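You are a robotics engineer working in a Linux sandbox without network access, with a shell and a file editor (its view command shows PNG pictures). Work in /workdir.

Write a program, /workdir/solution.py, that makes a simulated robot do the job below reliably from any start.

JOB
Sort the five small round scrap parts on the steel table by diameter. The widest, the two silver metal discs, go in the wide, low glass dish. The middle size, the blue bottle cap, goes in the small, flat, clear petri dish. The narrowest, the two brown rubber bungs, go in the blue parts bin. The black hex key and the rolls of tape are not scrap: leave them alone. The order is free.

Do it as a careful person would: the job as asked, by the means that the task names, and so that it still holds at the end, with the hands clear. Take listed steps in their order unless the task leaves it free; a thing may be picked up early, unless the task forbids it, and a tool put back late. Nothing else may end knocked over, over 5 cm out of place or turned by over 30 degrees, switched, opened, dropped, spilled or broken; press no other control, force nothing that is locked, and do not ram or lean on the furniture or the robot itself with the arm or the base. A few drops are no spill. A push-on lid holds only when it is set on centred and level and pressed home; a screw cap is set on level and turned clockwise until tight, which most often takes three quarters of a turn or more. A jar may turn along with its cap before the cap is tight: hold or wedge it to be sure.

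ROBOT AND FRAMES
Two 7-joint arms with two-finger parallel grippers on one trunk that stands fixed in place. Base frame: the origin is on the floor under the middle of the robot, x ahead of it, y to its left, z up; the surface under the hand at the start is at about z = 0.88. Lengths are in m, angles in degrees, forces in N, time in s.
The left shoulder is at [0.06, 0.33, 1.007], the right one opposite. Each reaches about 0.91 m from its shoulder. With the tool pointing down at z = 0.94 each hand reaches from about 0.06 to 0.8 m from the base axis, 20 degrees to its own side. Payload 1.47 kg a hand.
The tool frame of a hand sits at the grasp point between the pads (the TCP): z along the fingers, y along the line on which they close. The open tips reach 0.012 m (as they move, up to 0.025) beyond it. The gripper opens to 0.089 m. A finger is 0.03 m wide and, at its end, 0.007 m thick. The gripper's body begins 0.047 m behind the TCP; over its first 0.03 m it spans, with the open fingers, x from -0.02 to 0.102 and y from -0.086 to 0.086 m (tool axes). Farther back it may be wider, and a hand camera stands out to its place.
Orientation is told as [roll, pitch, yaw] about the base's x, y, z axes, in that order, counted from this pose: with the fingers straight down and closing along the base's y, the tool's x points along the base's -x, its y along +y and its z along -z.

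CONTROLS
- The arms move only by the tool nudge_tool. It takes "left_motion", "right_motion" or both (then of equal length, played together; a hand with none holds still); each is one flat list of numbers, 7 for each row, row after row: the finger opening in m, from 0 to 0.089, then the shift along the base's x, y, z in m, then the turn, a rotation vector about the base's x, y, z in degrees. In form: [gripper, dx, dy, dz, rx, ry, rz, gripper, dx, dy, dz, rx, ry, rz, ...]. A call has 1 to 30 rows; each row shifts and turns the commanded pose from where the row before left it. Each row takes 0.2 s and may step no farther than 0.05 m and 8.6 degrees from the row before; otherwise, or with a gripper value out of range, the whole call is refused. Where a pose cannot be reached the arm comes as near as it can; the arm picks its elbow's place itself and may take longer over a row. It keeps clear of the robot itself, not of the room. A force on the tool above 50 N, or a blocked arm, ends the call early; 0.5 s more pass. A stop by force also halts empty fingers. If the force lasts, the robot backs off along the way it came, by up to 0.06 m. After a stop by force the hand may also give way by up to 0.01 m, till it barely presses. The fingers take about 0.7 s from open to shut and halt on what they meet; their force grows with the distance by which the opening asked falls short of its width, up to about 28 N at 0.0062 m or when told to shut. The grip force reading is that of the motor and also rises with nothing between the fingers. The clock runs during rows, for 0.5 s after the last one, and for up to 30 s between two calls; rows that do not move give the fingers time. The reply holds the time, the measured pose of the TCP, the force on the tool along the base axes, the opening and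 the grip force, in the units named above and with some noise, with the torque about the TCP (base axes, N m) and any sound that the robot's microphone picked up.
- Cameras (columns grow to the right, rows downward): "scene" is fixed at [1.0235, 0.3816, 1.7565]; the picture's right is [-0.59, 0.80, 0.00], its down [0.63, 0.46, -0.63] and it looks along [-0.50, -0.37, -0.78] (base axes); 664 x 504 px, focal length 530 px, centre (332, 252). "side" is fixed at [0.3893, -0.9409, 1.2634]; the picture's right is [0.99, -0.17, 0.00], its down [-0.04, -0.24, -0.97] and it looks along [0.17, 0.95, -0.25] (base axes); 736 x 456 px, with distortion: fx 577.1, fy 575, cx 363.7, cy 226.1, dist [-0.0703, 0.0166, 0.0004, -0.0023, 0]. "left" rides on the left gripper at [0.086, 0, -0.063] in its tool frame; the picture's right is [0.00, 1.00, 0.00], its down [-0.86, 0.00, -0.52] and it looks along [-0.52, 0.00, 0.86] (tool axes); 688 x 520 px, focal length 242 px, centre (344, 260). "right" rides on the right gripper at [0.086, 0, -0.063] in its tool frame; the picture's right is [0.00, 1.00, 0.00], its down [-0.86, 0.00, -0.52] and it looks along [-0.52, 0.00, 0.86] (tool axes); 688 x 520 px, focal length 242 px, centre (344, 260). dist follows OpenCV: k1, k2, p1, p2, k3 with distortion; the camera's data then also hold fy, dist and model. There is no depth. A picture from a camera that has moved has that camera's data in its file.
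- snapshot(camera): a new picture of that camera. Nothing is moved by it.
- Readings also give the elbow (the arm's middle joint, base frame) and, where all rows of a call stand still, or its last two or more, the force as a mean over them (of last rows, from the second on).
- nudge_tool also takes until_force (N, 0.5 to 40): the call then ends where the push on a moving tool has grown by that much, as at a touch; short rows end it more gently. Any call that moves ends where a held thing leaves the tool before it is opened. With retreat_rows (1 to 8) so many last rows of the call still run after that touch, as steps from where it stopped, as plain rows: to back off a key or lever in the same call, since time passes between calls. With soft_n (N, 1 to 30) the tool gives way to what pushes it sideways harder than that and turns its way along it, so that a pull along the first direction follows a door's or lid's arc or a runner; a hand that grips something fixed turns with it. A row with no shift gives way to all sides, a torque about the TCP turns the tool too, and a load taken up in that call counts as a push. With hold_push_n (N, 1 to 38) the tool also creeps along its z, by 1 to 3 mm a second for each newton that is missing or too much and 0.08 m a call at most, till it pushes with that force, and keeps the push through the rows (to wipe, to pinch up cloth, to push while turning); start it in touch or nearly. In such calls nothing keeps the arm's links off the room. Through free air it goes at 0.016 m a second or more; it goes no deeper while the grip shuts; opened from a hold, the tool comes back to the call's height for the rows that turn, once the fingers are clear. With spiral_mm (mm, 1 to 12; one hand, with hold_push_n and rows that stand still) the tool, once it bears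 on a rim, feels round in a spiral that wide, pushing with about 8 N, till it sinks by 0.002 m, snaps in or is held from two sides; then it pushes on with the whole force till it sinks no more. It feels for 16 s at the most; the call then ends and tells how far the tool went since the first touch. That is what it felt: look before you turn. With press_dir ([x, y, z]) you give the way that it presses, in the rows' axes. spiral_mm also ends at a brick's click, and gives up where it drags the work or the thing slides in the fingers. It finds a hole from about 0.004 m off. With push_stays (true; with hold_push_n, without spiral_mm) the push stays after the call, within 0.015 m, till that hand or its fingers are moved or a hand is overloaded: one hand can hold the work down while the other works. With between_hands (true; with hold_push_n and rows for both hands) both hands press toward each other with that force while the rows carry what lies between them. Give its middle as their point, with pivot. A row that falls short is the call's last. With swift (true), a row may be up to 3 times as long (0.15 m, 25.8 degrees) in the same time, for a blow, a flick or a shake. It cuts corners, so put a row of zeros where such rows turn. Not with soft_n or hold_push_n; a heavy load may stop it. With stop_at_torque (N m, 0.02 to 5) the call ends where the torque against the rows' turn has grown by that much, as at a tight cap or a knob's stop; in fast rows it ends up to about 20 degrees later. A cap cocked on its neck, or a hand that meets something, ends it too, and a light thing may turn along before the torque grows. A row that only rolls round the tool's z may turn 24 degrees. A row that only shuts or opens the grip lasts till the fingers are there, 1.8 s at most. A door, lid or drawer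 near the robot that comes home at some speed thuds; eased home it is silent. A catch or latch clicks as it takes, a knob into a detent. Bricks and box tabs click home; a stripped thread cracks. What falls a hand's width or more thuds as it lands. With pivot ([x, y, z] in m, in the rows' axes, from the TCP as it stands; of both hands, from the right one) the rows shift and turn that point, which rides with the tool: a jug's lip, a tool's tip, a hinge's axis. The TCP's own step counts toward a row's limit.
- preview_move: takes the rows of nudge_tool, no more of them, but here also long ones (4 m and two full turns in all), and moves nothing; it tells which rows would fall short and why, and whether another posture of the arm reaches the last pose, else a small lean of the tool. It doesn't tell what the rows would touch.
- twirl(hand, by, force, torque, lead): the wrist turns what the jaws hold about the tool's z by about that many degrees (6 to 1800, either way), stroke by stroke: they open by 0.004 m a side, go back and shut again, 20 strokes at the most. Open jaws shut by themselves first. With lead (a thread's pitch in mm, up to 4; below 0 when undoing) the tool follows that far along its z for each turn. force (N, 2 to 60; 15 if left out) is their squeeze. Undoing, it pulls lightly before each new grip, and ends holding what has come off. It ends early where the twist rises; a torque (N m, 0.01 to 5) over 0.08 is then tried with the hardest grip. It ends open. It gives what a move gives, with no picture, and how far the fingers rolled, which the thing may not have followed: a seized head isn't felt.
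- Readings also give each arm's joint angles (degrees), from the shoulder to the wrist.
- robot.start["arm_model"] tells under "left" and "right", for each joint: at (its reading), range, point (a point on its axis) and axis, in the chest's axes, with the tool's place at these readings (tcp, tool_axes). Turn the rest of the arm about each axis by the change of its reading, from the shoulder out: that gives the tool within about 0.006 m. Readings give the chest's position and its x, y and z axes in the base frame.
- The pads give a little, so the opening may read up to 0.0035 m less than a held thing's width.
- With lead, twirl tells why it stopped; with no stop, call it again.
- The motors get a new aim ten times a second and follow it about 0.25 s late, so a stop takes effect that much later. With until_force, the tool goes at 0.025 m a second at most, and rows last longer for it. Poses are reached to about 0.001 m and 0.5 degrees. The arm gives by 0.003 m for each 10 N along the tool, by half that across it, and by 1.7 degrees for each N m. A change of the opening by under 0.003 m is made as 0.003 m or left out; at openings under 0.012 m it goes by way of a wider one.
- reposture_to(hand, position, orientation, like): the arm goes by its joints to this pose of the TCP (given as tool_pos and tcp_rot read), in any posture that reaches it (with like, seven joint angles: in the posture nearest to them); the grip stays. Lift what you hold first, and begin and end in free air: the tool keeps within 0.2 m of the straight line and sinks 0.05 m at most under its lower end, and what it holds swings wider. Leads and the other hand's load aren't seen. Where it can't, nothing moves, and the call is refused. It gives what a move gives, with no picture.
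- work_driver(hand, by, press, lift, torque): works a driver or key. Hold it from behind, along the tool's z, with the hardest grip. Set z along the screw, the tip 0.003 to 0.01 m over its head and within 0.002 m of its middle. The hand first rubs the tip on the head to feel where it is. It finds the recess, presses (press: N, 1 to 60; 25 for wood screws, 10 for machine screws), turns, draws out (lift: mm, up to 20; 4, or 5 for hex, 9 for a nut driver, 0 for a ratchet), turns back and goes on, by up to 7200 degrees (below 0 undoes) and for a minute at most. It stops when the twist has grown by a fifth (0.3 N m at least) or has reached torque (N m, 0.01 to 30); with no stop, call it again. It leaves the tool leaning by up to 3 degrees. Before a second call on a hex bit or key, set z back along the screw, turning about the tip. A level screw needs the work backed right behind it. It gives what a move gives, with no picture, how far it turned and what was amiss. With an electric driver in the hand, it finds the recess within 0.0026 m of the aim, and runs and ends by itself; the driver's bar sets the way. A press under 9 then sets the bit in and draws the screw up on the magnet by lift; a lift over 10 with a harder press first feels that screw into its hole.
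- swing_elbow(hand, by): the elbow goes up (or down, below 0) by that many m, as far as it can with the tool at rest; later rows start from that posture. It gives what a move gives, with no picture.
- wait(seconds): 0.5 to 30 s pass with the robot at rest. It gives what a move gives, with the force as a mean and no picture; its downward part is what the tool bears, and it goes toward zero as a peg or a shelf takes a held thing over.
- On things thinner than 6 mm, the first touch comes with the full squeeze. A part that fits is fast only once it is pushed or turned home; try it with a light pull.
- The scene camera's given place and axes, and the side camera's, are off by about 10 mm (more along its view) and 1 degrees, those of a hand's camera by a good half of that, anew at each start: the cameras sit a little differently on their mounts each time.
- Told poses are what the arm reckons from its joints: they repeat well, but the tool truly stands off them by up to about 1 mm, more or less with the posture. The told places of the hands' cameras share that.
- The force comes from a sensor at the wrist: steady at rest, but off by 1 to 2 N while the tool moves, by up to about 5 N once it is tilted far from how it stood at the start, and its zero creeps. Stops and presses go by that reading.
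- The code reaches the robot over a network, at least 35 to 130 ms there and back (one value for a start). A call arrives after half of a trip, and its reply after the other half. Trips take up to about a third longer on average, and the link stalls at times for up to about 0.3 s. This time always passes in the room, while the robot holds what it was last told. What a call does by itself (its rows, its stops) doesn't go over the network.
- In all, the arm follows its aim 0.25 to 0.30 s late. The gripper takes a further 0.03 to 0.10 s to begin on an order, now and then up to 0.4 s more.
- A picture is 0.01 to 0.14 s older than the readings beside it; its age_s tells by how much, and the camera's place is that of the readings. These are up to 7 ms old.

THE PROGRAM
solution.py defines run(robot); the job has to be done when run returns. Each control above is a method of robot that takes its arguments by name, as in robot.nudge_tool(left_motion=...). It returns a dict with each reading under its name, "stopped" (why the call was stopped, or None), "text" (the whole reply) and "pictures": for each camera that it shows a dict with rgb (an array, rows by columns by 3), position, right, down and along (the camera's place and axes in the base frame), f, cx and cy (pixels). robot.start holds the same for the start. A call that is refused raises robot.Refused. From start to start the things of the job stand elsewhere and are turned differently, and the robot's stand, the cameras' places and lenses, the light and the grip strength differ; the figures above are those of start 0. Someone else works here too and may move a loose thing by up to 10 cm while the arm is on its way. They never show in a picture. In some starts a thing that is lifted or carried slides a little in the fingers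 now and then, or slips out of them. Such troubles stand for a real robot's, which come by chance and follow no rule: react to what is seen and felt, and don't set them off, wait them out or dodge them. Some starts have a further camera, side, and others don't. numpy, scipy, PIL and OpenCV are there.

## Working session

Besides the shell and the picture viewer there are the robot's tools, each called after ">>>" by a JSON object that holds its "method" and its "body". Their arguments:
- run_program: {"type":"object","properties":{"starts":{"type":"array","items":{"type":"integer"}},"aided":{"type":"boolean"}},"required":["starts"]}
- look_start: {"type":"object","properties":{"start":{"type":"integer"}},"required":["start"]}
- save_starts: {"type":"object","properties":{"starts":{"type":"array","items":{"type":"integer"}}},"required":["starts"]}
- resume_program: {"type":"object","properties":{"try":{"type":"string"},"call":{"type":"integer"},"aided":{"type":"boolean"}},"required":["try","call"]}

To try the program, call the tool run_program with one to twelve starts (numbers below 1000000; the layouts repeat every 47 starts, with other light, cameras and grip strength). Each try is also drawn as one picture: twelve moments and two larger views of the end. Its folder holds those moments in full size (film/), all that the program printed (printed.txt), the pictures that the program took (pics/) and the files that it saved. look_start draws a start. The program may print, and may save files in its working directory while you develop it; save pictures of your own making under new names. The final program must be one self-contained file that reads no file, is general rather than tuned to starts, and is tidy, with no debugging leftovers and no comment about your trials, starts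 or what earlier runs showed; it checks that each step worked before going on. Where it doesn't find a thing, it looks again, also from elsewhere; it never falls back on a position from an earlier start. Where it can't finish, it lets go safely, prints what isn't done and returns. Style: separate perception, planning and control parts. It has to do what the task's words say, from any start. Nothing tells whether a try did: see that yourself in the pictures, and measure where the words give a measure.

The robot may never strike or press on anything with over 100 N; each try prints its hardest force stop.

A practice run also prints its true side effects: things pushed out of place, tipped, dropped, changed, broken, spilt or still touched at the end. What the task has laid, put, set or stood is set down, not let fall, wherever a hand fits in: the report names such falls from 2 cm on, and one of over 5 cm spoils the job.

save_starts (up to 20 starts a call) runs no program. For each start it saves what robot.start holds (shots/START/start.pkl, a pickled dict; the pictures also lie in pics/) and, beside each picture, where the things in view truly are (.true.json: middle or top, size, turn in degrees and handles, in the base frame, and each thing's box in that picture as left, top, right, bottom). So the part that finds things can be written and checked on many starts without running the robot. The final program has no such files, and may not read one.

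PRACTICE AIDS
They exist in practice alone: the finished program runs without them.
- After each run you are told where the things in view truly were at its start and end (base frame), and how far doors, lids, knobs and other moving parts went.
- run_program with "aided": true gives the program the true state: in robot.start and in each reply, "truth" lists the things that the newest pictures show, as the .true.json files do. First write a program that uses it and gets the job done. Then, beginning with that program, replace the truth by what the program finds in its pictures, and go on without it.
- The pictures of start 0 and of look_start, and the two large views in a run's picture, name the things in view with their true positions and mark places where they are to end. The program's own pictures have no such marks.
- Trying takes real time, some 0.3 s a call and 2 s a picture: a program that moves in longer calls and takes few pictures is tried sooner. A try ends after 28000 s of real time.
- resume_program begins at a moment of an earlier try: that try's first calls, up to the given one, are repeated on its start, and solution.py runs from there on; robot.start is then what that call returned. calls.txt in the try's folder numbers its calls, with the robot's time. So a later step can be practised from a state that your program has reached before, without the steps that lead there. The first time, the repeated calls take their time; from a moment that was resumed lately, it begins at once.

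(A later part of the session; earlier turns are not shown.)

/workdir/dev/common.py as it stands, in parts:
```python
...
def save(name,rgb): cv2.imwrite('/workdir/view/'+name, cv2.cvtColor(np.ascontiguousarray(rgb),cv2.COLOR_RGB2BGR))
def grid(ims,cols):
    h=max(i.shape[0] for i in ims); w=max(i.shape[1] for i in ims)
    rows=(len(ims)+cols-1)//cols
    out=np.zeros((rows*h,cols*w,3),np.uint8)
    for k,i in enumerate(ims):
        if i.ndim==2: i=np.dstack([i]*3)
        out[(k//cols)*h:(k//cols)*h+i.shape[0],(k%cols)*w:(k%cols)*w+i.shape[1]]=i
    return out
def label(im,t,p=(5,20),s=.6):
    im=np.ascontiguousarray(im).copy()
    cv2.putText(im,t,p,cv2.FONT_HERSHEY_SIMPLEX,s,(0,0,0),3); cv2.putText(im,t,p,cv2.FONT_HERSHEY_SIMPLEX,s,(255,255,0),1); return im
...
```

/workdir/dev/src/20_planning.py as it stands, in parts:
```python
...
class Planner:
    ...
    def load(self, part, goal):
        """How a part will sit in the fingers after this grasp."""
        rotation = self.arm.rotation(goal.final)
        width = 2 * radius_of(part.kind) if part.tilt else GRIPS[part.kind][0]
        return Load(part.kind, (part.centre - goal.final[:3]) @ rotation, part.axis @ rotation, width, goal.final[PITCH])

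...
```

```bash
cd /workdir/dev; cat common.py mk.py build.py stub.py rec.py
```

```text
import pickle, json, glob, os, numpy as np, cv2
def load(s):
    d=pickle.load(open(f'/workdir/shots/{s}/start.pkl','rb'))
    return d
def truth(s):
    out={}
    for f in sorted(glob.glob(f'/workdir/shots/{s}/pics/*.true.json')):
        for t in json.load(open(f))['things']:
            out[(t['name'],tuple(t['centre']))]=t
    return list(out.values())
def starts(): return sorted(int(x) for x in os.listdir('/workdir/shots'))
def save(name,rgb): cv2.imwrite('/workdir/view/'+name, cv2.cvtColor(np.ascontiguousarray(rgb),cv2.COLOR_RGB2BGR))
def grid(ims,cols):
    h=max(i.shape[0] for i in ims); w=max(i.shape[1] for i in ims)
    rows=(len(ims)+cols-1)//cols
    out=np.zeros((rows*h,cols*w,3),np.uint8)
    for k,i in enumerate(ims):
        if i.ndim==2: i=np.dstack([i]*3)
        out[(k//cols)*h:(k//cols)*h+i.shape[0],(k%cols)*w:(k%cols)*w+i.shape[1]]=i
    return out
def label(im,t,p=(5,20),s=.6):
    im=np.ascontiguousarray(im).copy()
    cv2.putText(im,t,p,cv2.FONT_HERSHEY_SIMPLEX,s,(0,0,0),3); cv2.putText(im,t,p,cv2.FONT_HERSHEY_SIMPLEX,s,(255,255,0),1); return im
def proj(p,X):
    d=np.asarray(X,float)-p['position']; z=d@p['along']; x=(d@p['right'])/z; y=(d@p['down'])/z
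    if 'dist' in p:
        k1,k2,p1,p2,k3=p['dist']; r2=x*x+y*y; s=1+k1*r2+k2*r2*r2+k3*r2**3
        x,y=x*s+2*p1*x*y+p2*(r2+2*x*x),y*s+p1*(r2+2*y*y)+2*p2*x*y
    return np.stack([p['cx']+p['f']*x,p['cy']+p.get('fy',p['f'])*y],-1)
def rect(p,o,ex,ey,xr,yr,res,g=0.02):
    xs=np.arange(xr[0],xr[1],res); ys=np.arange(yr[0],yr[1],res)
    X=np.asarray(o)+xs[None,:,None]*np.asarray(ex)+ys[:,None,None]*np.asarray(ey)
    uv=(proj(p,X)-.5).astype(np.float32); im=cv2.remap(p['rgb'],uv[...,0],uv[...,1],cv2.INTER_CUBIC)
    if g:
        o2=im.copy()
        for x in np.arange(np.ceil(xr[0]/g),xr[1]/g)*g: u=int(round((x-xr[0])/res)); cv2.line(o2,(u,0),(u,im.shape[0]),(0,255,0),1)
        for y in np.arange(np.ceil(yr[0]/g),yr[1]/g)*g: v=int(round((y-yr[0])/res)); cv2.line(o2,(0,v),(im.shape[1],v),(0,255,0),1)
        im=cv2.addWeighted(im,.7,o2,.3,0)
        for x in np.arange(np.ceil(xr[0]/g),xr[1]/g)*g: im=label(im,'%d'%round(x*100),(int((x-xr[0])/res)-6,12),.4)
        for y in np.arange(np.ceil(yr[0]/g),yr[1]/g)*g: im=label(im,'%d'%round(y*100),(0,int((y-yr[0])/res)+4),.4)
    return im
import glob,sys,types
def source(skip=()): return ''.join(open(f).read() for f in sorted(glob.glob('/workdir/dev/src/*.py')) if not any(s in f for s in skip))
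def module(skip=()):
    open('/workdir/dev/_built.py','w').write(source(skip))
    import importlib,_built; return importlib.reload(_built)
import sys,glob
def text(mode):
    rd=lambda f:open('/workdir/dev/'+f).read()
    if mode=='truth': return rd('src/00_base.py')+rd('stub.py')+rd('src/20_planning.py')+rd('src/30_control.py')+rd('rec.py')
    s=''.join(open(f).read() for f in sorted(glob.glob('/workdir/dev/src/*.py')))
    return s+rd('rec.py') if mode=='rec' else s
if __name__=='__main__': open('/workdir/solution.py','w').write(text(sys.argv[1]))

KIND={'blank flange':'disc','crystallising dish':'dish','cap':'cap','petri dish':'petri','rubber bung':'bung','parts bin':'bin'}
TRUTH=[]
class TrueClutter:
    def __init__(s,truth):
        cap=[t for t in truth if t['name']=='cap'][0]; y=cap['yaw']; R=rotation_z(np.radians(y))[:2,:2]; o=np.array(cap['centre'][:2])
        s.box=Thing('bin',o+R@[-.327,.357],np.radians(y-11)); s.cyl=[(o+R@[.345,.004],.062,.05),(o+R@[-.41,.52],.06,.31)]
    def distance(s,P):
        d=box_distance(s.box.local(P),(0,0,0),(.08,.07,.35))
        for c,r,h in s.cyl:
            d=np.minimum(d,box_distance(np.c_[np.linalg.norm(P[:,:2]-c,axis=1),P[:,2]-.88],(0,0),(r,h)))
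        return d
class World:
    def __init__(s): s.things=[]; s.clutter=None; s.held=[]; s.spots=[]
    def observe(s,pictures,body,held):
        s.held=held; out=[]
        if s.clutter is None: s.clutter=TrueClutter(TRUTH)
        for t in TRUTH:
            if t['name'] not in KIND: continue
            k=KIND[t['name']]; xy=np.array(t['centre'][:2])
            if not .85<t['centre'][2]-t['size'][2]/2<.9: continue
            c=sorted([x for x in s.of_kind(k) if x not in out],key=lambda x:np.linalg.norm(x.xy-xy))
            if c and np.linalg.norm(c[0].xy-xy)<.02: x=c[0]
            elif s.missing([k]): x=Thing(k,xy); s.things.append(x)
            else:
                others=[np.array(u['centre'][:2]) for u in TRUTH if u['name']==t['name'] and u is not t]
                c=[x for x in c if all(np.linalg.norm(x.xy-o)>.02 for o in others)]
                if not c: continue
                x=c[0]; print('   MOVED',k,x.xy,xy)
            x.xy=xy; x.yaw=np.radians(t['yaw']) if k=='bin' else 0.; out.append(x)
            if t['tilt']>20 and k in HOME: print('   TILTED',t); x.tilt=min(REST_TILTS[k],key=lambda a:abs(a-np.radians(t['tilt']))); x.yaw=np.radians(t['yaw'])
        if not s.spots: s.spots=[t.xy.copy() for t in s.things]
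        return out
    def of_kind(s,k): return [t for t in s.things if t.kind==k]
    def missing(s,kinds): return [k for k in kinds if len(s.of_kind(k))+s.held.count(k)<COUNT[k]]
    def places_to_search(s,kinds): return s.spots
    def middle(s): return np.array([*np.mean(s.spots,0),TABLE])
    def area(s): return np.array(s.spots)
    def forget(s,t): s.things.remove(t)
    def expect(s,t): s.things.append(t); s.held=[]
    def at_home(s,p): return any(c.inset(p.xy)>0 for c in s.of_kind(HOME[p.kind]))
    def expect_moved(s,box,shift,turn):
        for t in s.things:
            if t is not box and box.inset(t.xy)>0: t.xy=box.xy+shift+rotation_z(turn)[:2,:2]@(t.xy-box.xy)
        box.xy=box.xy+shift; box.yaw+=turn

import pickle as _pk, time as _tm, traceback as _tb
class _Rec:
    def __init__(s,robot):
        s._r=robot; s.start=robot.start; s.Refused=robot.Refused; s.log=[]; s.last=dict(robot.start); s.n=0
        s._truth(robot.start,True)
        for c,p in robot.start['pictures'].items(): s._pic(c,p,robot.start)
    def _truth(s,r,new):
        if 'TRUTH' in globals() and 'truth' in r:
            if new: TRUTH[:]=r['truth']
    def _pic(s,c,p,r):
        q={k:v for k,v in p.items() if k!='rgb'}; q['png']=cv2.imencode('.png',p['rgb'])[1]
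        s.log.append(('pic',c,q,{k:v for k,v in s.last.items() if k not in('pictures','text','truth','arm_model')},r.get('truth')))
    def __getattr__(s,name):
        f=getattr(s._r,name)
        def g(**k):
            r=f(**k); s.n+=1
            if name=='snapshot':
                s._pic(k['camera'],r['pictures'][k['camera']],r); s._truth(r,True); print('  #%d snap'%s.n,k['camera'])
            else:
                s.last.update(r); h='left' if 'left_motion' in k or k.get('hand')=='left' else 'right'
                m=k.get(h+'_motion',[0])
                print('  #%d %s %s n%d g%.3f%s t%.0f'%(s.n,name[:5],h[0],len(m)//7,m[0],' F' if 'until_force' in k else '',r['time']),r[h+'_tool_pos'],np.round(r[h+'_joint angles']).astype(int).tolist(),'gap',r[h+'_finger_gap'],'F',r[h+'_wrist_force'],r['stopped'] or '', ' / '.join(l for l in r['text'].split('\n') if 'sound' in l.lower() or 'heard' in l.lower()))
            return r
        return g
def _trace(cls,name):
    f=getattr(cls,name)
    def g(self,*a,**k):
        d=lambda x: '%s(%.3f,%.3f,%.0f,%.0f)'%(x.kind,*x.xy,np.degrees(x.yaw),np.degrees(x.tilt)) if isinstance(x,Thing) else x.side if isinstance(x,Hand) else 'goal c%.1f d%.0f %s %s'%(x.cost,x.drop*1000,x.final[:3].round(3),np.degrees(x.final[3:]).round()) if isinstance(x,Goal) else str(np.round(x,3)) if isinstance(x,float) or isinstance(x,np.ndarray) and x.ndim==1 else ''
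        print(name,*[d(x) for x in a],'cpu %.0f'%_tm.process_time()); s=getattr(self,'robot',None)
        r=f(self,*a,**k)
        if name=='best_transfer': print('  ->',r and (r.hand.side,round(r.cost,1),round(r.drop*1000),round(np.degrees(r.pitch))))
        return r
    setattr(cls,name,g)
for _n in('sort','take','set_down','put_aside','slide_bin','best_transfer','recover','survey','look_closely','put_bin_back','draw_bin_closer','hand_over'): _trace(Sorter,_n)
for _n in('enter','swing'): _trace(Hand,_n)
_run=run
def run(robot):
    r=_Rec(robot)
    try: _run(r)
    except Exception: _tb.print_exc(file=__import__('sys').stdout)
    if getattr(robot,'fake',None) is not True: _pk.dump((r.log,{k:v for k,v in robot.start.items() if k!='pictures'}),open('log.pkl','wb'))
```

```bash
cd /workdir; sed -n 225,360p dev/src/20_planning.py
```

```text
        shift = np.array([*xy, 0, 0, 0, 0])
        return replace(self, final=self.final + shift, hover=self.hover + shift)


@dataclass
class Route:
    """Poses to pass through on the way to a goal's hover, perhaps with a swing of the elbow between."""
    goal: Goal
    cost: float
    before: np.ndarray
    swing: np.ndarray = ()   # postures for the last pose of `before`
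    after: np.ndarray = ()


def path_progress(corners):
    """Distance along a path of poses, with turns counted by how far they move the hand."""
    steps = np.linalg.norm(np.diff(corners, axis=0) * [1, 1, 1, 0.12, 0.2, 0.2], axis=1)
    return np.concatenate([[0], np.cumsum(steps + 1e-9)])


def resample(corners, count):
    progress = path_progress(corners)
    return np.stack([np.interp(np.linspace(0, progress[-1], count), progress, c) for c in corners.T], 1)


# How each upright part is taken: its width there, and the heights of the fingertips and of the grip.
GRIPS = {"disc": (0.024, 0.0085, 0.016), "cap": (0.047, 0.012, 0.019), "bung": (0.033, 0.011, 0.018)}
RELEASE = {"disc": 0.016, "cap": 0.008, "bung": 0.012}   # how much wider the fingers open to let go
SET_TILT = {"disc": 20 * DEG, "cap": 4 * DEG, "bung": 70 * DEG}   # how far a part may lean as it is set down
PITCHES = (-35 * DEG, 64 * DEG)
# Where the bin can be held: a wall's middle, its direction, and the usable length to either side.
BIN_HOLDS = np.array([(0.073, 0, np.pi / 2, 0.088), (-0.073, 0, np.pi / 2, 0.088), (0, 0.112, 0, 0.042)])
BIN_HOLD_GAP = 0.040


class Planner:
    """Finds goals and routes for one arm among the present obstacles."""

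    def __init__(self, arm, obstacles, pose, posture):
        self.arm, self.obstacles, self.pose, self.posture = arm, obstacles, pose, posture
        self.random = np.random.default_rng(0)

    # ---- clearances

    def hand_clearance(self, poses, spheres, table=True):
        return self.obstacles.clearance(carry_spheres(spheres, poses[..., :3], self.arm.rotation(poses)), table)

    def link_clearance(self, postures):
        """Clearance of the links from the obstacles, and of the hand from its own shoulder."""
        q = postures.reshape(-1, 7)
        links, upper = self.arm.links(q), self.arm.link_joints == 1
        hand = carry_spheres(np.array([(0, 0, 0, 0.05), (0, 0, -0.08, 0.08), (0.09, 0, -0.08, 0.02),
                                       (0, 0, -0.17, 0.05), (0, 0, -0.26, 0.05)]), *self.arm.tool(q)[:2])
        gaps = np.linalg.norm(hand[:, :, None, :3] - links[:, None, upper, :3], axis=-1)
        own = (gaps - hand[:, :, None, 3] - links[:, None, upper, 3]).min((1, 2))
        return np.minimum(self.obstacles.clearance(links[:, ~upper]), own).reshape(postures.shape[:-1])

    def approach_cost(self, postures, goals, spheres, backward=False):
        """Cost of the way between hovers and final poses from these postures, and the postures at its end."""
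        paths = np.array([resample(goal.approach(), 14)[::-1 if backward else 1] for goal in goals])
        postures, failed = self.arm.follow(postures, paths)
        cost = tightness(self.link_clearance(postures).min(1), LINK_MARGIN, LINK_COMFORT)
        cost += tightness(self.hand_clearance(paths, spheres, table=False).min(1), TOUCH_MARGIN, TOUCH_COMFORT)
        return cost + BLOCKED * failed.any(1), postures[:, -1]

    # ---- goals

    def search(self, realise, low, high, gap, spheres, rise, count, spreads=(0.08, 0.03)):
        """The best goals over a box of settings, by sampling and sampling again round the best.

        `realise` turns settings into final poses, costs and drops. The last setting slants the
        way in from the vertical (0) to the tool's axis (1).
        """
        low, high = np.array(low), np.array(high)
        settings = np.clip(self.random.uniform(low - 0.05 * (high - low), high, (count, len(low))), low, high)
        for spread in (*spreads, 0):
            final, cost, drop = realise(settings)
            cost = cost + tightness(WRIST_REACH - self.arm.stretch(final), 0, 0.02) / 2
            cost += 0.1 * np.abs(final[:, ROLL] - self.pose[ROLL]) + 0.1 * final[:, ROLL] ** 2
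            keep = np.argsort(cost)[:count // 3]
            touch = tightness(self.hand_clearance(final[keep], spheres, False), TOUCH_MARGIN, TOUCH_COMFORT)
            keep = keep[np.argsort(cost[keep] + touch)[:160]]
            hover, way_cost = self.hovers(final[keep], settings[keep, -1], drop[keep], spheres, rise)
            total = cost[keep] + way_cost
            order = self.varied(np.argsort(total), (settings[keep] - low) / (high - low + 1e-9), max(1.5 * spread, 0.03))
            best = keep[order]
            if spread:
                noise = self.random.normal(size=(40, len(best), len(low))) * spread * (high - low)
                noise[0] = 0
                settings = np.clip(settings[best] + noise, low, high).reshape(-1, len(low))
                count = len(settings)
        goals = [Goal(final[i], hover[k], gap, cost[i], drop[i]) for i, k in zip(best, order) if total[k] < BLOCKED]
        return self.with_postures(goals, spheres)

    @staticmethod
    def varied(order, settings, spacing, count=24):
        """The first entries of `order`, leaving out those nearly alike an earlier one."""
        chosen = [order[0]]
        for index in order[1:]:
            if len(chosen) < count and np.abs(settings[index] - settings[chosen])[:, :-1].max(1).min() > spacing:
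                chosen.append(index)
        return np.array(chosen)

    def hovers(self, final, slant, drop, spheres, rise):
        """The lowest free hover, at least `rise` above the floor's level, and the cost of the way down."""
        way = UP * (1 - slant[:, None]) - self.arm.rotation(final)[..., 2] * slant[:, None]
        way[:, :2] /= np.maximum(way[:, 2:], 0.4)
        heights = np.array([0, LAST_STRETCH, 0.03, 0.05, 0.07, 0.09, 0.11, 0.13, 0.15, 0.18, 0.21])
        poses = np.repeat(final[:, None], len(heights), 1)
        poses[..., :2] += way[:, None, :2] * np.maximum(heights - LAST_STRETCH, 0)[:, None]
        poses[..., Z] += heights
        poses[..., ROLL] += wrap(self.arm.bearing(final)[:, None] - self.arm.bearing(poses))
        clearance = self.hand_clearance(poses, spheres, table=False)
        free = (heights + drop[:, None] >= rise - 1e-6) & (clearance > TRAVEL_MARGIN + 0.008)
        level, rows = free.argmax(1), np.arange(len(final))
        on_way = np.arange(len(heights)) <= level[:, None]
        cost = tightness(np.where(on_way, clearance, 1).min(1), TOUCH_MARGIN, TOUCH_COMFORT)
        cost += BLOCKED * (~free.any(1) | (self.arm.stretch(poses[rows, level]) > WRIST_REACH))
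        return poses[rows, level], cost + 2 * heights[level]

    def with_postures(self, goals, spheres):
        """Those goals that the whole arm can take, each with its best posture, cheapest first."""
        if not goals:
            return []
        swivels = np.radians([0, -25, 25, -55, 55, -90, 90, -125, 125])
        many = [goal for goal in goals for _ in swivels]
        postures = self.arm.postures(np.array([goal.final for goal in many]), np.tile(swivels, len(goals)))
        cost, postures = self.approach_cost(postures, many, spheres, backward=True)
        cost = cost.reshape(len(goals), -1) + 0.3 * swivels ** 2
        postures = postures.reshape(len(goals), -1, 7)
        goals = [replace(goal, cost=goal.cost + c.min(), posture=q[c.argmin()], entry_cost=c.min())
                 for goal, c, q in zip(goals, cost, postures)]
        return sorted((goal for goal in goals if goal.cost < BLOCKED), key=lambda goal: goal.cost)

    def grasps(self, part, pitches=PITCHES):
        """Goals for taking a part; the fingers close level and stay off its support."""
```

```bash
cd /workdir; grep -E "MOVED|Trouble|TILTED" runs/008_*/printed.txt | head -20; python - <<'E'
import json
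t=json.load(open('shots/0/pics/000_scene.true.json')) if False else None
import glob
print(glob.glob('shots/0/pics/*'))
for f in glob.glob('shots/0/pics/*scene.true.json'):
    for t in json.load(open(f))['things']: print(t)
E
cat dev/fake.py; cat dev/tplan.py; cat dev/lay.py
```

```text
runs/008_start13/printed.txt:Trouble: the disc slipped out of the fingers.
['shots/0/pics/000_scene.png', 'shots/0/pics/000_left.json', 'shots/0/pics/000_left.png', 'shots/0/pics/000_side.true.json', 'shots/0/pics/000_scene.json', 'shots/0/pics/000_scene.true.json', 'shots/0/pics/000_right.true.json', 'shots/0/pics/000_right.png', 'shots/0/pics/000_left.true.json', 'shots/0/pics/000_side.json', 'shots/0/pics/000_right.json', 'shots/0/pics/000_side.png']
{'name': 'blank flange', 'centre': [0.65, 0.297, 0.89], 'size': [0.055, 0.055, 0.02], 'yaw': -45.0, 'tilt': 0, 'foot_top_z': [0.88, 0.9], 'box': [405, 395, 438, 427]}
{'name': 'crystallising dish', 'centre': [0.491, 0.18, 0.922], 'size': [0.2, 0.2, 0.085], 'yaw': -45.0, 'tilt': 0, 'foot_top_z': [0.88, 0.965], 'box': [359, 246, 470, 357]}
{'name': 'blank flange', 'centre': [0.656, -0.037, 0.89], 'size': [0.055, 0.055, 0.02], 'yaw': -118.0, 'tilt': 0, 'foot_top_z': [0.88, 0.9], 'box': [255, 304, 284, 328]}
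{'name': 'cap', 'centre': [0.453, -0.014, 0.893], 'size': [0.047, 0.047, 0.026], 'yaw': -45.0, 'tilt': 0, 'foot_top_z': [0.88, 0.906], 'box': [329, 239, 352, 264]}
{'name': 'petri dish', 'centre': [0.477, -0.147, 0.887], 'size': [0.088, 0.088, 0.014], 'yaw': -99.0, 'tilt': 0, 'foot_top_z': [0.88, 0.894], 'box': [264, 216, 304, 250]}
{'name': 'rubber bung', 'centre': [0.552, 0.0, 0.895], 'size': [0.039, 0.039, 0.031], 'yaw': -45.0, 'tilt': 0, 'foot_top_z': [0.88, 0.911], 'box': [308, 275, 327, 297]}
{'name': 'parts bin', 'centre': [0.833, 0.044, 0.942], 'size': [0.15, 0.235, 0.125], 'yaw': 35.0, 'tilt': 0, 'foot_top_z': [0.88, 1.005], 'handles': [[0.898, -0.05, 0.945]], 'box': [140, 334, 308, 456]}
{'name': 'rubber bung', 'centre': [0.505, -0.321, 0.895], 'size': [0.039, 0.039, 0.031], 'yaw': -32.0, 'tilt': 0, 'foot_top_z': [0.88, 0.911], 'box': [208, 195, 226, 215]}
{'name': 'lab wipes box', 'centre': [0.474, 0.469, 1.051], 'size': [0.173, 0.12, 0.343], 'yaw': -56.0, 'tilt': 0, 'foot_top_z': [0.88, 1.223], 'box': [509, 253, 664, 423]}
# kinematic stand-in for the robot, for logic tests with the true state
from common import *; import build,sys,copy,time,io,contextlib
G={}; exec(compile(build.text('truth'),'/workdir/dev/_truth.py','exec'),G); open('/workdir/dev/_truth.py','w').write(build.text('truth'))
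S=type('S',(),G); Rot=G['Rotation']
class Fake:
    fake=True
    class Refused(Exception): pass
    def __init__(s,n):
        s.start=load(n); s.T=copy.deepcopy(truth(n)); s.start['truth']=s.T; s.A={h:G['Arm'](s.start,h) for h in G['SIDES']}
        s.q={h:np.radians(s.start[h+'_joint angles']) for h in s.A}; s.gap={h:.089 for h in s.A}; s.held={h:None for h in s.A}; s.t=0; s.cl=G['TrueClutter'](s.T); s.worst=1
        s.b0=copy.deepcopy([t for t in s.T if t['name']=='parts bin'][0])
    def reply(s):
        r=dict(stopped=None,text='',time=s.t)
        for h,A in s.A.items():
            p,R,_=A.tool(s.q[h][None]); r[h+'_tool_pos']=p[0].round(4).tolist(); r[h+'_tcp_rot']=Rot.from_matrix(R[0]*[-1,1,-1]).as_euler('xyz',degrees=True); r[h+'_joint angles']=np.degrees(s.q[h]); r[h+'_finger_gap']=s.gap[h]; r[h+'_wrist_force']=0
        return r
    def snapshot(s,camera): return dict(pictures={camera:dict(rgb=np.zeros((2,2,3),np.uint8))},truth=s.T)
    def carry(s,h):
        if s.held[h]:
            t,c,y=s.held[h]; p,R,_=s.A[h].tool(s.q[h][None]); t['centre']=(p[0]+R[0]@c).tolist(); t['foot_top_z'][0]=t['centre'][2]-t['size'][2]/2
            if t['name']=='parts bin':
                v=R[0]@y; t['yaw']=np.degrees(np.arctan2(v[1],v[0]))
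                for u,cc in s.inbin: u['centre']=(p[0]+R[0]@cc).tolist()
    def reposture_to(s,hand,position,orientation,like): s.q[hand]=np.radians(like); s.t+=1.5; s.carry(hand); return s.reply()
    def nudge_tool(s,left_motion=None,right_motion=None,**k):
        h='left' if left_motion else 'right'; A=s.A[h]; rows=np.reshape(left_motion or right_motion,(-1,7)); p,R,_=A.tool(s.q[h][None]); p,R=p[0],R[0]
        assert len(rows)<=30 and np.linalg.norm(rows[:,1:4],axis=1).max()<=.05 and np.linalg.norm(rows[:,4:],axis=1).max()<=8.6
        for r in rows:
            p=p+r[1:4]; R=Rot.from_rotvec(r[4:],degrees=True).as_matrix()@R; s.t+=.2
            s.q[h]=A.solve(s.q[h][None],A.pose(p,R,s.q[h])[None],5)[0][0]; s.carry(h)
            sp=np.vstack([A.links(s.q[h][None])[0],G['carry_spheres'](G['hand_spheres'](s.gap[h]),p,R)]); s.worst=min(s.worst,(s.cl.distance(sp[:,:3])-sp[:,3]).min())
        g=rows[-1,0]
        if g==0 and not s.held[h] and s.gap[h]>0:
            s.gap[h]=0
            for t in s.T:
                kd=G['KIND'].get(t['name'])
                if kd in G['HOME'] and np.linalg.norm(p-t['centre'])<.045 or kd=='bin' and p[2]>.97 and np.linalg.norm(p-t['centre'])<.17:
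                    s.held[h]=(t,(t['centre']-p)@R,G['rotation_z'](np.radians(t['yaw']))[:,0]@R); s.gap[h]=G['GRIPS'][kd][0] if kd!='bin' else .003
                    if kd=='bin': s.inbin=[(u,(u['centre']-p)@R) for u in s.T if u.get('in') and u['name']=='rubber bung']
                    break
        elif g>0:
            if s.held[h]:
                t=s.held[h][0]; t['in']=True; s.falls.append(round((t['foot_top_z'][0]-.883)*1000)); t['foot_top_z'][0]=.88; t['centre'][2]=.88+t['size'][2]/2
            s.held[h]=None; s.gap[h]=g
        s.t+=.5; return s.reply()
for n in map(int,sys.argv[2:]):
    f=Fake(n); f.falls=[]; t0=time.time(); buf=io.StringIO()
    if sys.argv[1]=='v': G['run'](f)
    else:
        with contextlib.redirect_stdout(buf): G['run'](f)
        L=buf.getvalue().split('\n'); open('/tmp/fake%d.txt'%n,'w').write(buf.getvalue())
        b=[t for t in f.T if t['name']=='parts bin'][0]
        print(n,'cpu %.0f t %.0f clutter %.3f'%(time.time()-t0,f.t,f.worst),'falls',f.falls,'bin %.3f'%np.linalg.norm(np.subtract(b['centre'],f.b0['centre'])),{k:sum(l.startswith(k) for l in L) for k in('swing','slide_bin','hand_over','  #')},[l for l in L if l.startswith(('Trouble','Not','All','Trace'))],flush=True)
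from common import *; import mk,time,sys
from lay import frame
S=mk.module(); np.set_printoptions(precision=3,suppress=True,linewidth=170)
KIND={'blank flange':'disc','crystallising dish':'dish','cap':'cap','petri dish':'petri','rubber bung':'bung','parts bin':'bin'}
class TrueClutter:
    def __init__(s,st):
        R,o,y=frame(st); s.box=S.Thing('bin',o+R@[-.327,.357],np.radians(y-11)); s.tape=o+R@[.345,.004]; s.bot=o+R@[-.41,.52]
    def distance(s,P):
        d=S.box_distance(s.box.local(P),(0,0,0),(.08,.07,.35))
        for c,r,h in((s.tape,.065,.05),(s.bot,.06,.31)):
            d=np.minimum(d,S.box_distance(np.c_[np.linalg.norm(P[:,:2]-c,axis=1),P[:,2]-.88],(0,0),(r,h)))
        return d
def things(s): return [S.Thing(KIND[t['name']],np.array(t['centre'][:2]),np.radians(t['yaw']) if t['name']=='parts bin' else 0.) for t in truth(s) if t['name'] in KIND]
def planner(s,side,T,skip):
    st=load(s); A=S.Arm(st,side); q=np.radians(st[side+'_joint angles']); p,R,_=A.tool(q[None])
    return S.Planner(A,S.Obstacles([t for t in T if t is not skip],TrueClutter(s),np.array([[0,0,1.,.04]])),A.pose(p[0],R[0],q),q)
def show(g): return 'none' if not g else 'c%.1f d%.0f r%.0f p%.0f l%.0f g%.0f'%(g[0].cost,g[0].drop*1000,*np.degrees(g[0].final[3:]),g[0].gap*1000)
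if __name__=='__main__':
  for s in map(int,sys.argv[1:]):
    T=things(s); t0=time.time()
    for part in T:
        if part.kind not in S.HOME: continue
        home=[t for t in T if t.kind==S.HOME[part.kind]][0]; out=[]
        for side in S.SIDES:
            P=planner(s,side,T,part)
            if np.linalg.norm(part.xy-P.arm.shoulder[:2])>.93: continue
            g=P.grasps(part)
            if not g: continue
            pl=P.places_in(P.load(part,g[0]),home)
            out.append((g[0].cost+(pl[0].cost if pl else 100),side[0]+' '+show(g)+' -> '+show(pl)))
        out.sort()
        if not out or out[0][0]>4: print(s,part.kind,part.xy,' | '.join(o[1] for o in out))
    print(s,'t %.1f'%(time.time()-t0),flush=True)
from common import *
def frame(s):
    T=truth(s); cap=[t for t in T if t['name']=='cap'][0]
    a=np.radians(cap['yaw']); R=np.array([[np.cos(a),-np.sin(a)],[np.sin(a),np.cos(a)]])
    return R,np.array(cap['centre'][:2]),cap['yaw']
if __name__=='__main__':
    im=np.full((700,1500,3),255,np.uint8); px=lambda p:(int(800+p[0]*700),int(520-p[1]*700))
    col={'blan':(0,0,0),'crys':(0,160,0),'petr':(0,200,200),'rubb':(220,80,0),'part':(0,0,255),'cap':(0,0,255)}
    other={}
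    for s in starts():
        if s>46: continue
        R,o,y=frame(s)
        for t in truth(s):
            p=(np.array(t['centre'][:2])-o)@R
            if t['name'][:4] in col:
                if t['name']=='parts bin': cv2.polylines(im,[cv2.boxPoints((px(p),(105,164),-(t['yaw']-y))).astype(np.int32)],True,(170,170,255))
                else: cv2.circle(im,px(p),int(t['size'][0]*350),col[t['name'][:4]])
            else: other.setdefault(t['name'],set()).add((*p.round(2).tolist(),str(t.get('size')),t.get('yaw',0)-y))
        for sh,c in(((.06,.33),(255,0,255)),((.06,-.33),(120,0,120))): cv2.circle(im,px((np.array(sh)-o)@R),5,c,-1)
    for k,v in other.items():
        print(k,v); p=list(v)[0]; im=label(im,k,px(p),.5); cv2.circle(im,px(p),4,(255,0,0),-1)
    save('a.png',im)
```

View /workdir/start0/pics/000_scene.png

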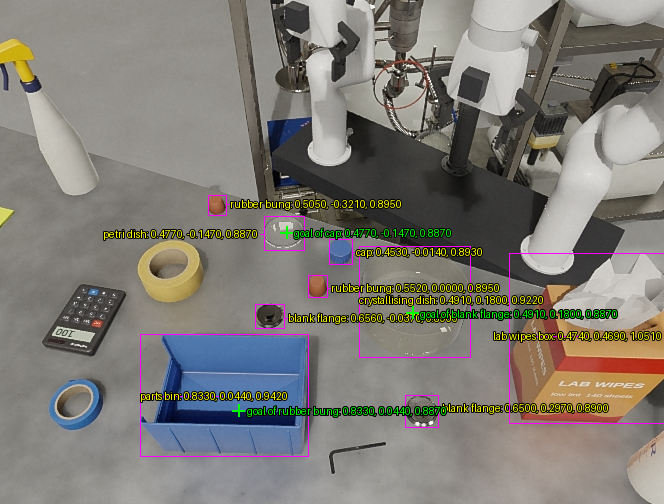

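```bash
cd /workdir/dev; cat > logs.py <<'E'
from common import *
KIND={'blank flange':'disc','crystallising dish':'dish','cap':'cap','petri dish':'petri','rubber bung':'bung','parts bin':'bin'}
def runs(): return sorted(glob.glob('/workdir/runs/00[678]_*/log.pkl'))
def readlog(f):
    log,start=pickle.load(open(f,'rb')); out=[]
    for e in log:
        _,c,q,r,t=e; q=dict(q); q['rgb']=cv2.imdecode(q.pop('png'),1); out.append((c,q,r,t))
    return out,start
if __name__=='__main__':
    import sys
    L,st=readlog(sys.argv[1]); a,b=int(sys.argv[2]),int(sys.argv[3])
    print([(i,e[0]) for i,e in enumerate(L)])
    save('a.png',grid([label(e[1]['rgb'],'%d %s'%(i,e[0])) for i,e in list(enumerate(L))[a:b]],3))
E
python logs.py /workdir/runs/008_start13/log.pkl 0 9; grep -n -B6 -A22 "Trouble" ../runs/008_start13/printed.txt | cut -c1-200
```

```text
[(0, 'scene'), (1, 'right'), (2, 'left'), (3, 'side'), (4, 'scene'), (5, 'right'), (6, 'left'), (7, 'side'), (8, 'left'), (9, 'left'), (10, 'left'), (11, 'left'), (12, 'scene'), (13, 'right'), (14, 'left'), (15, 'side'), (16, 'left'), (17, 'left'), (18, 'left'), (19, 'left'), (20, 'left'), (21, 'left'), (22, 'right'), (23, 'right'), (24, 'right'), (25, 'right'), (26, 'right'), (27, 'right'), (28, 'scene'), (29, 'right'), (30, 'left'), (31, 'side')]
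43-  #30 snap left
44-enter goal c0.8 d0 [0.686 0.262 0.913] [-23.   0.   0.] cpu 7
45-  #31 nudge l n7 g0.050 F t58 [0.6861, 0.262, 0.9135] [47, 56, -71, 75, 52, 83, -49] gap 0.0497 F [-0.3, 0.1, 0.0]  
46-  #32 nudge l n1 g0.000 t59 [0.6859, 0.262, 0.9133] [47, 56, -71, 75, 52, 83, -49] gap 0.0236 F [-0.2, -0.1, -0.1]  
47-  #33 nudge l n2 g0.000 t60 [0.6859, 0.2619, 0.9283] [47, 55, -71, 74, 52, 85, -48] gap 0.0236 F [0.1, 0.2, -1.7]  
48-  #34 nudge l n4 g0.000 t62 [0.6856, 0.2617, 0.9832] [44, 53, -73, 66, 50, 91, -47] gap 0.0 F [-0.5, 0.2, -0.1] stopped in row 4 (left hand): the held thing left the tool; the commanded pose is now
49:Trouble: the disc slipped out of the fingers.
50-recover cpu 7
51-  #35 nudge l n1 g0.047 t63 [0.6856, 0.2622, 0.9833] [44, 53, -73, 66, 50, 91, -47] gap 0.0472 F [-0.3, 0.2, -0.2]  
52-survey cpu 7
53-  #36 nudge l n6 g0.047 t65 [0.6128, 0.2694, 1.1669] [41, 39, -76, 49, 42, 113, -42] gap 0.0472 F [0.3, -0.1, -0.5]  
54-  #37 nudge l n8 g0.047 t68 [0.4499, 0.2965, 1.3497] [111, 42, -158, 102, 64, 96, -59] gap 0.0472 F [1.0, 3.5, 2.4]  
55-  #38 snap scene
56-  #39 snap right
57-  #40 snap left
58-  #41 snap side
59-sort disc(0.897,0.116,0,0) cpu 8
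60-best_transfer disc(0.897,0.116,0,0) dish(0.480,0.176,0,0) cpu 8
61-  -> ('left', np.float64(3.3), 0, 46)
62-take left disc(0.897,0.116,0,0) 0.795 cpu 10
63-  #42 nudge l n17 g0.047 t75 [0.8802, 0.1214, 0.988] [38, 71, -70, 46, 83, 50, -30] gap 0.0472 F [0.5, 3.7, 2.6]  
64-  #43 nudge l n1 g0.050 t76 [0.8802, 0.1211, 0.9879] [38, 71, -70, 46, 83, 50, -30] gap 0.0504 F [0.4, 3.6, 2.7]  
65-  #44 snap left
66-enter goal c2.2 d0 [0.891 0.118 0.917] [-4. 44.  0.] cpu 11
67-  #45 nudge l n7 g0.050 F t80 [0.8906, 0.1183, 0.9169] [36, 79, -70, 42, 88, 46, -30] gap 0.0504 F [0.6, 3.6, 2.6]  
68-  #46 nudge l n1 g0.000 t81 [0.8903, 0.1179, 0.9168] [36, 78, -70, 43, 88, 46, -31] gap 0.0236 F [0.4, 3.1, 2.4]  
69-  #47 nudge l n2 g0.000 t82 [0.8904, 0.1183, 0.9319] [36, 77, -70, 42, 87, 47, -29] gap 0.0236 F [0.3, 3.8, 1.4]  
70-  #48 nudge l n4 g0.000 t84 [0.8805, 0.1211, 0.9872] [38, 71, -71, 45, 84, 50, -30] gap 0.0236 F [0.4, 3.5, 1.1]  
71-  #49 nudge l n3 g0.000 t86 [0.8583, 0.1271, 1.0727] [40, 63, -73, 47, 78, 57, -28] gap 0.0236 F [0.8, 3.3, 1.6]  
```

View /workdir/view/a.png

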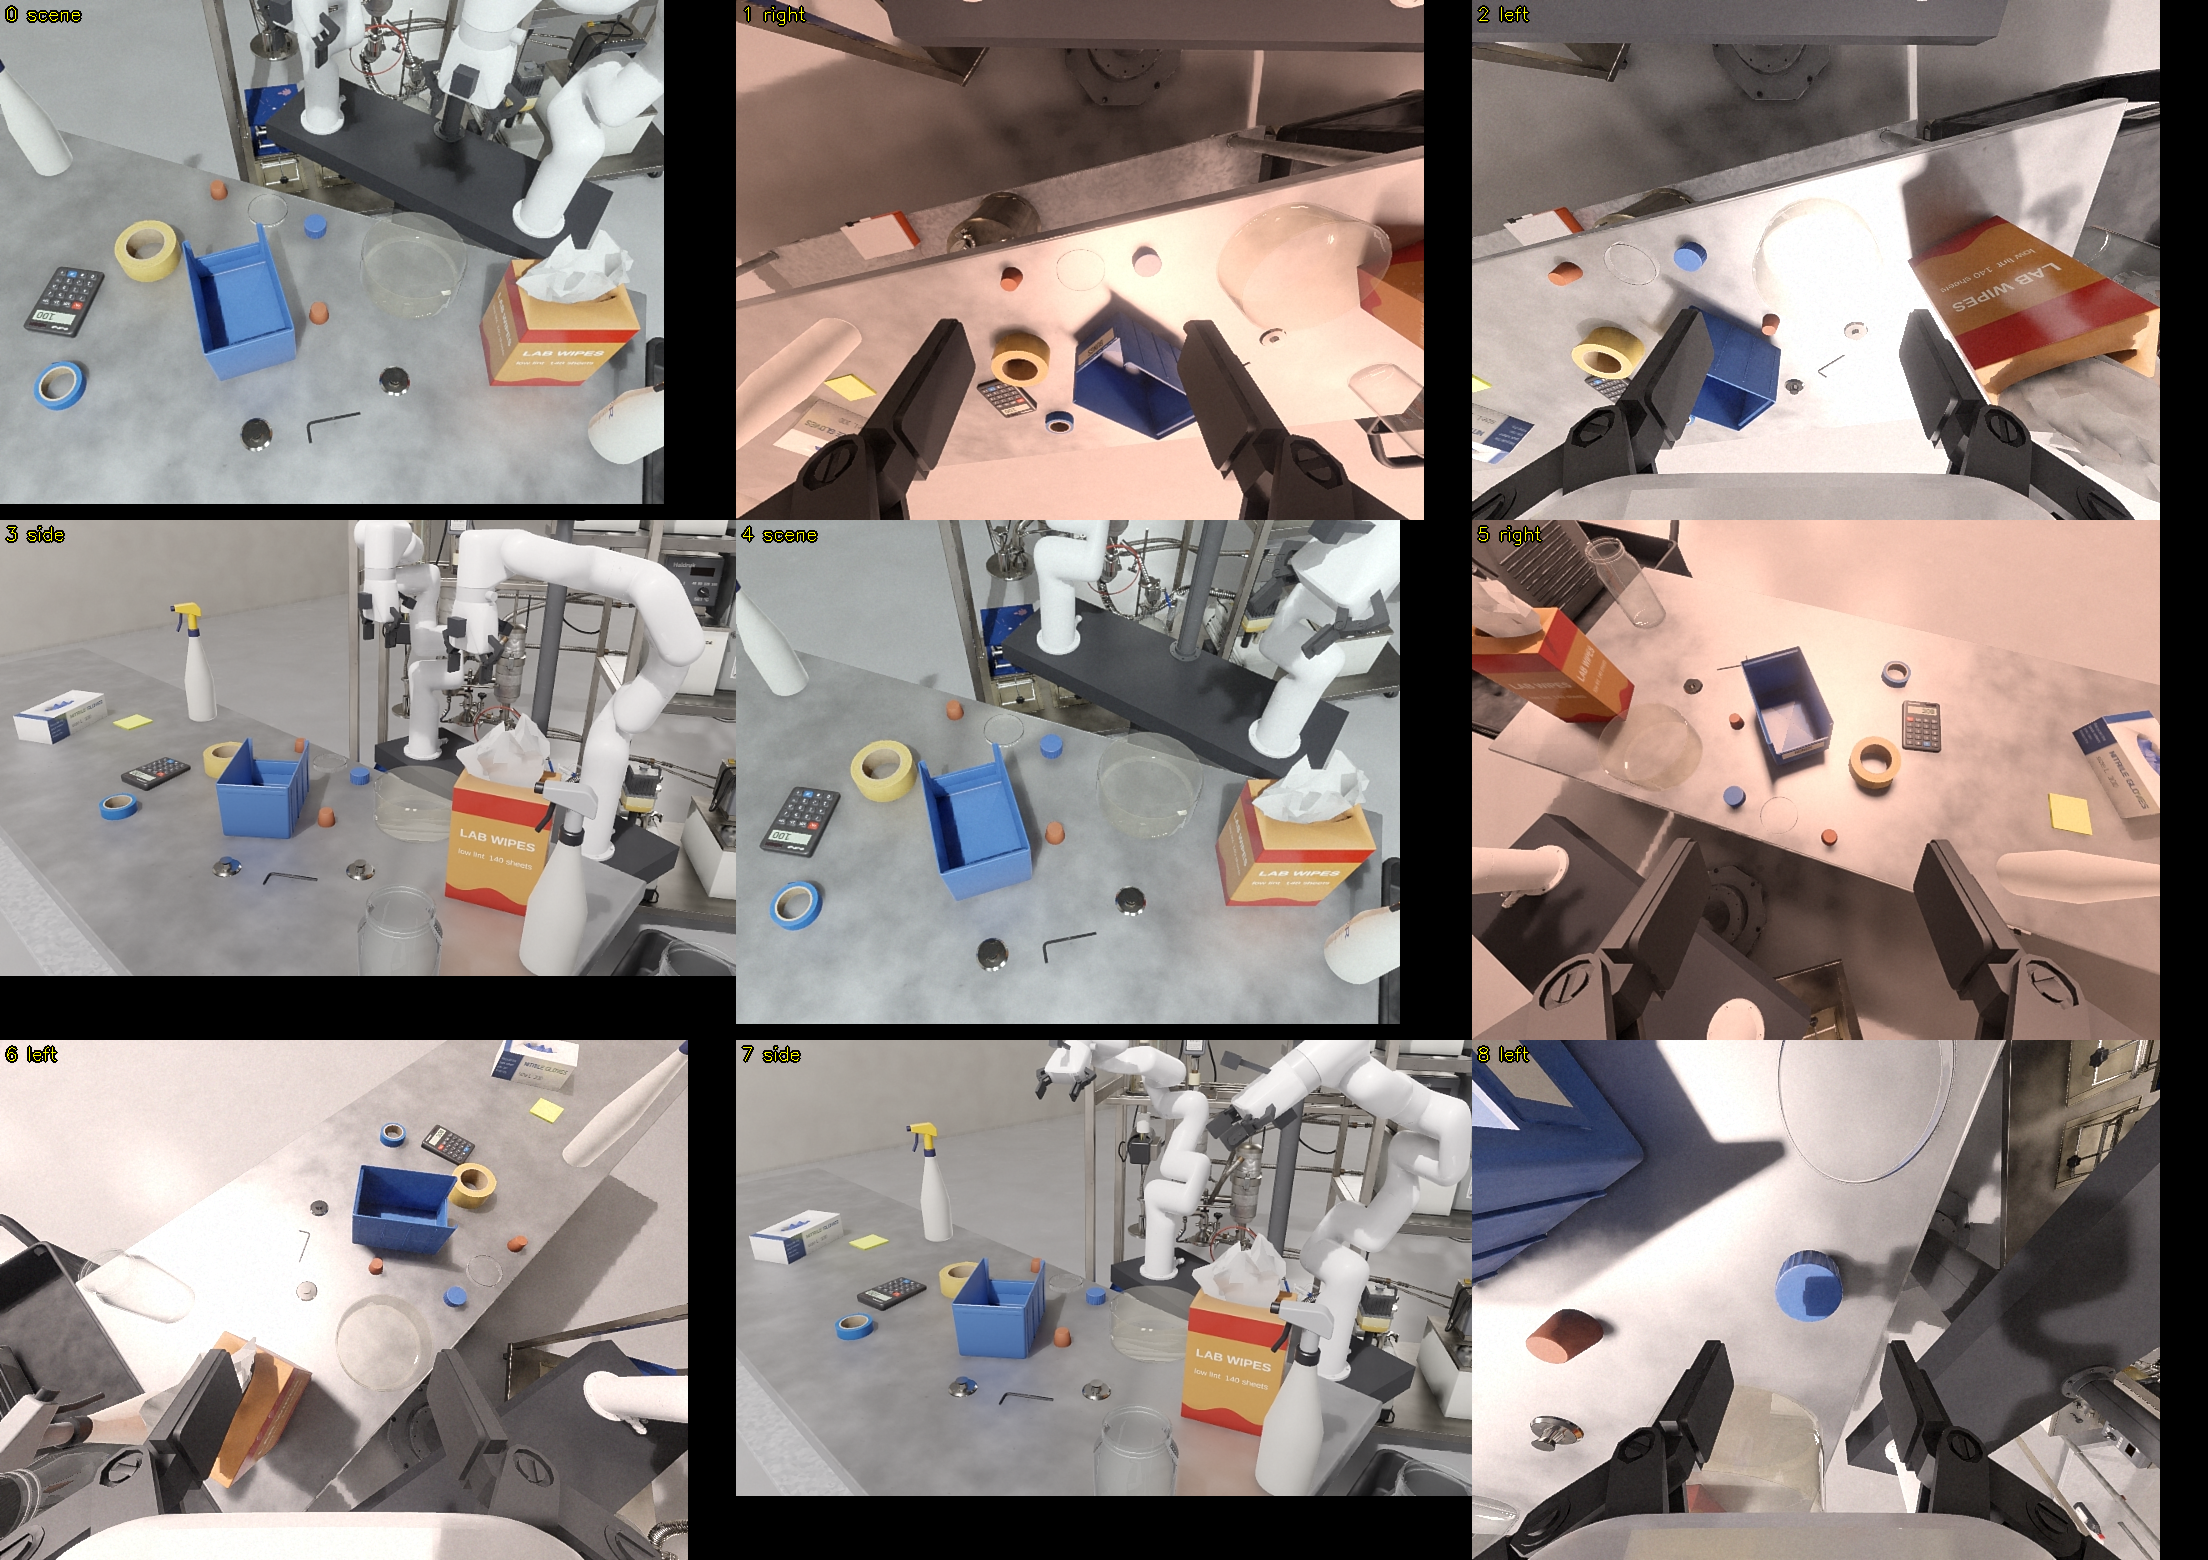

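```bash
cd /workdir/dev; python - <<'E'
from logs import *
L,st=readlog('/workdir/runs/008_start13/log.pkl')
save('a.png',grid([label(L[i][1]['rgb'],'%d %s'%(i,L[i][0])) for i in (9,10,11,16,17,18,20,21,22,23,24,27)],3))
E
```

```text
(no output)
```

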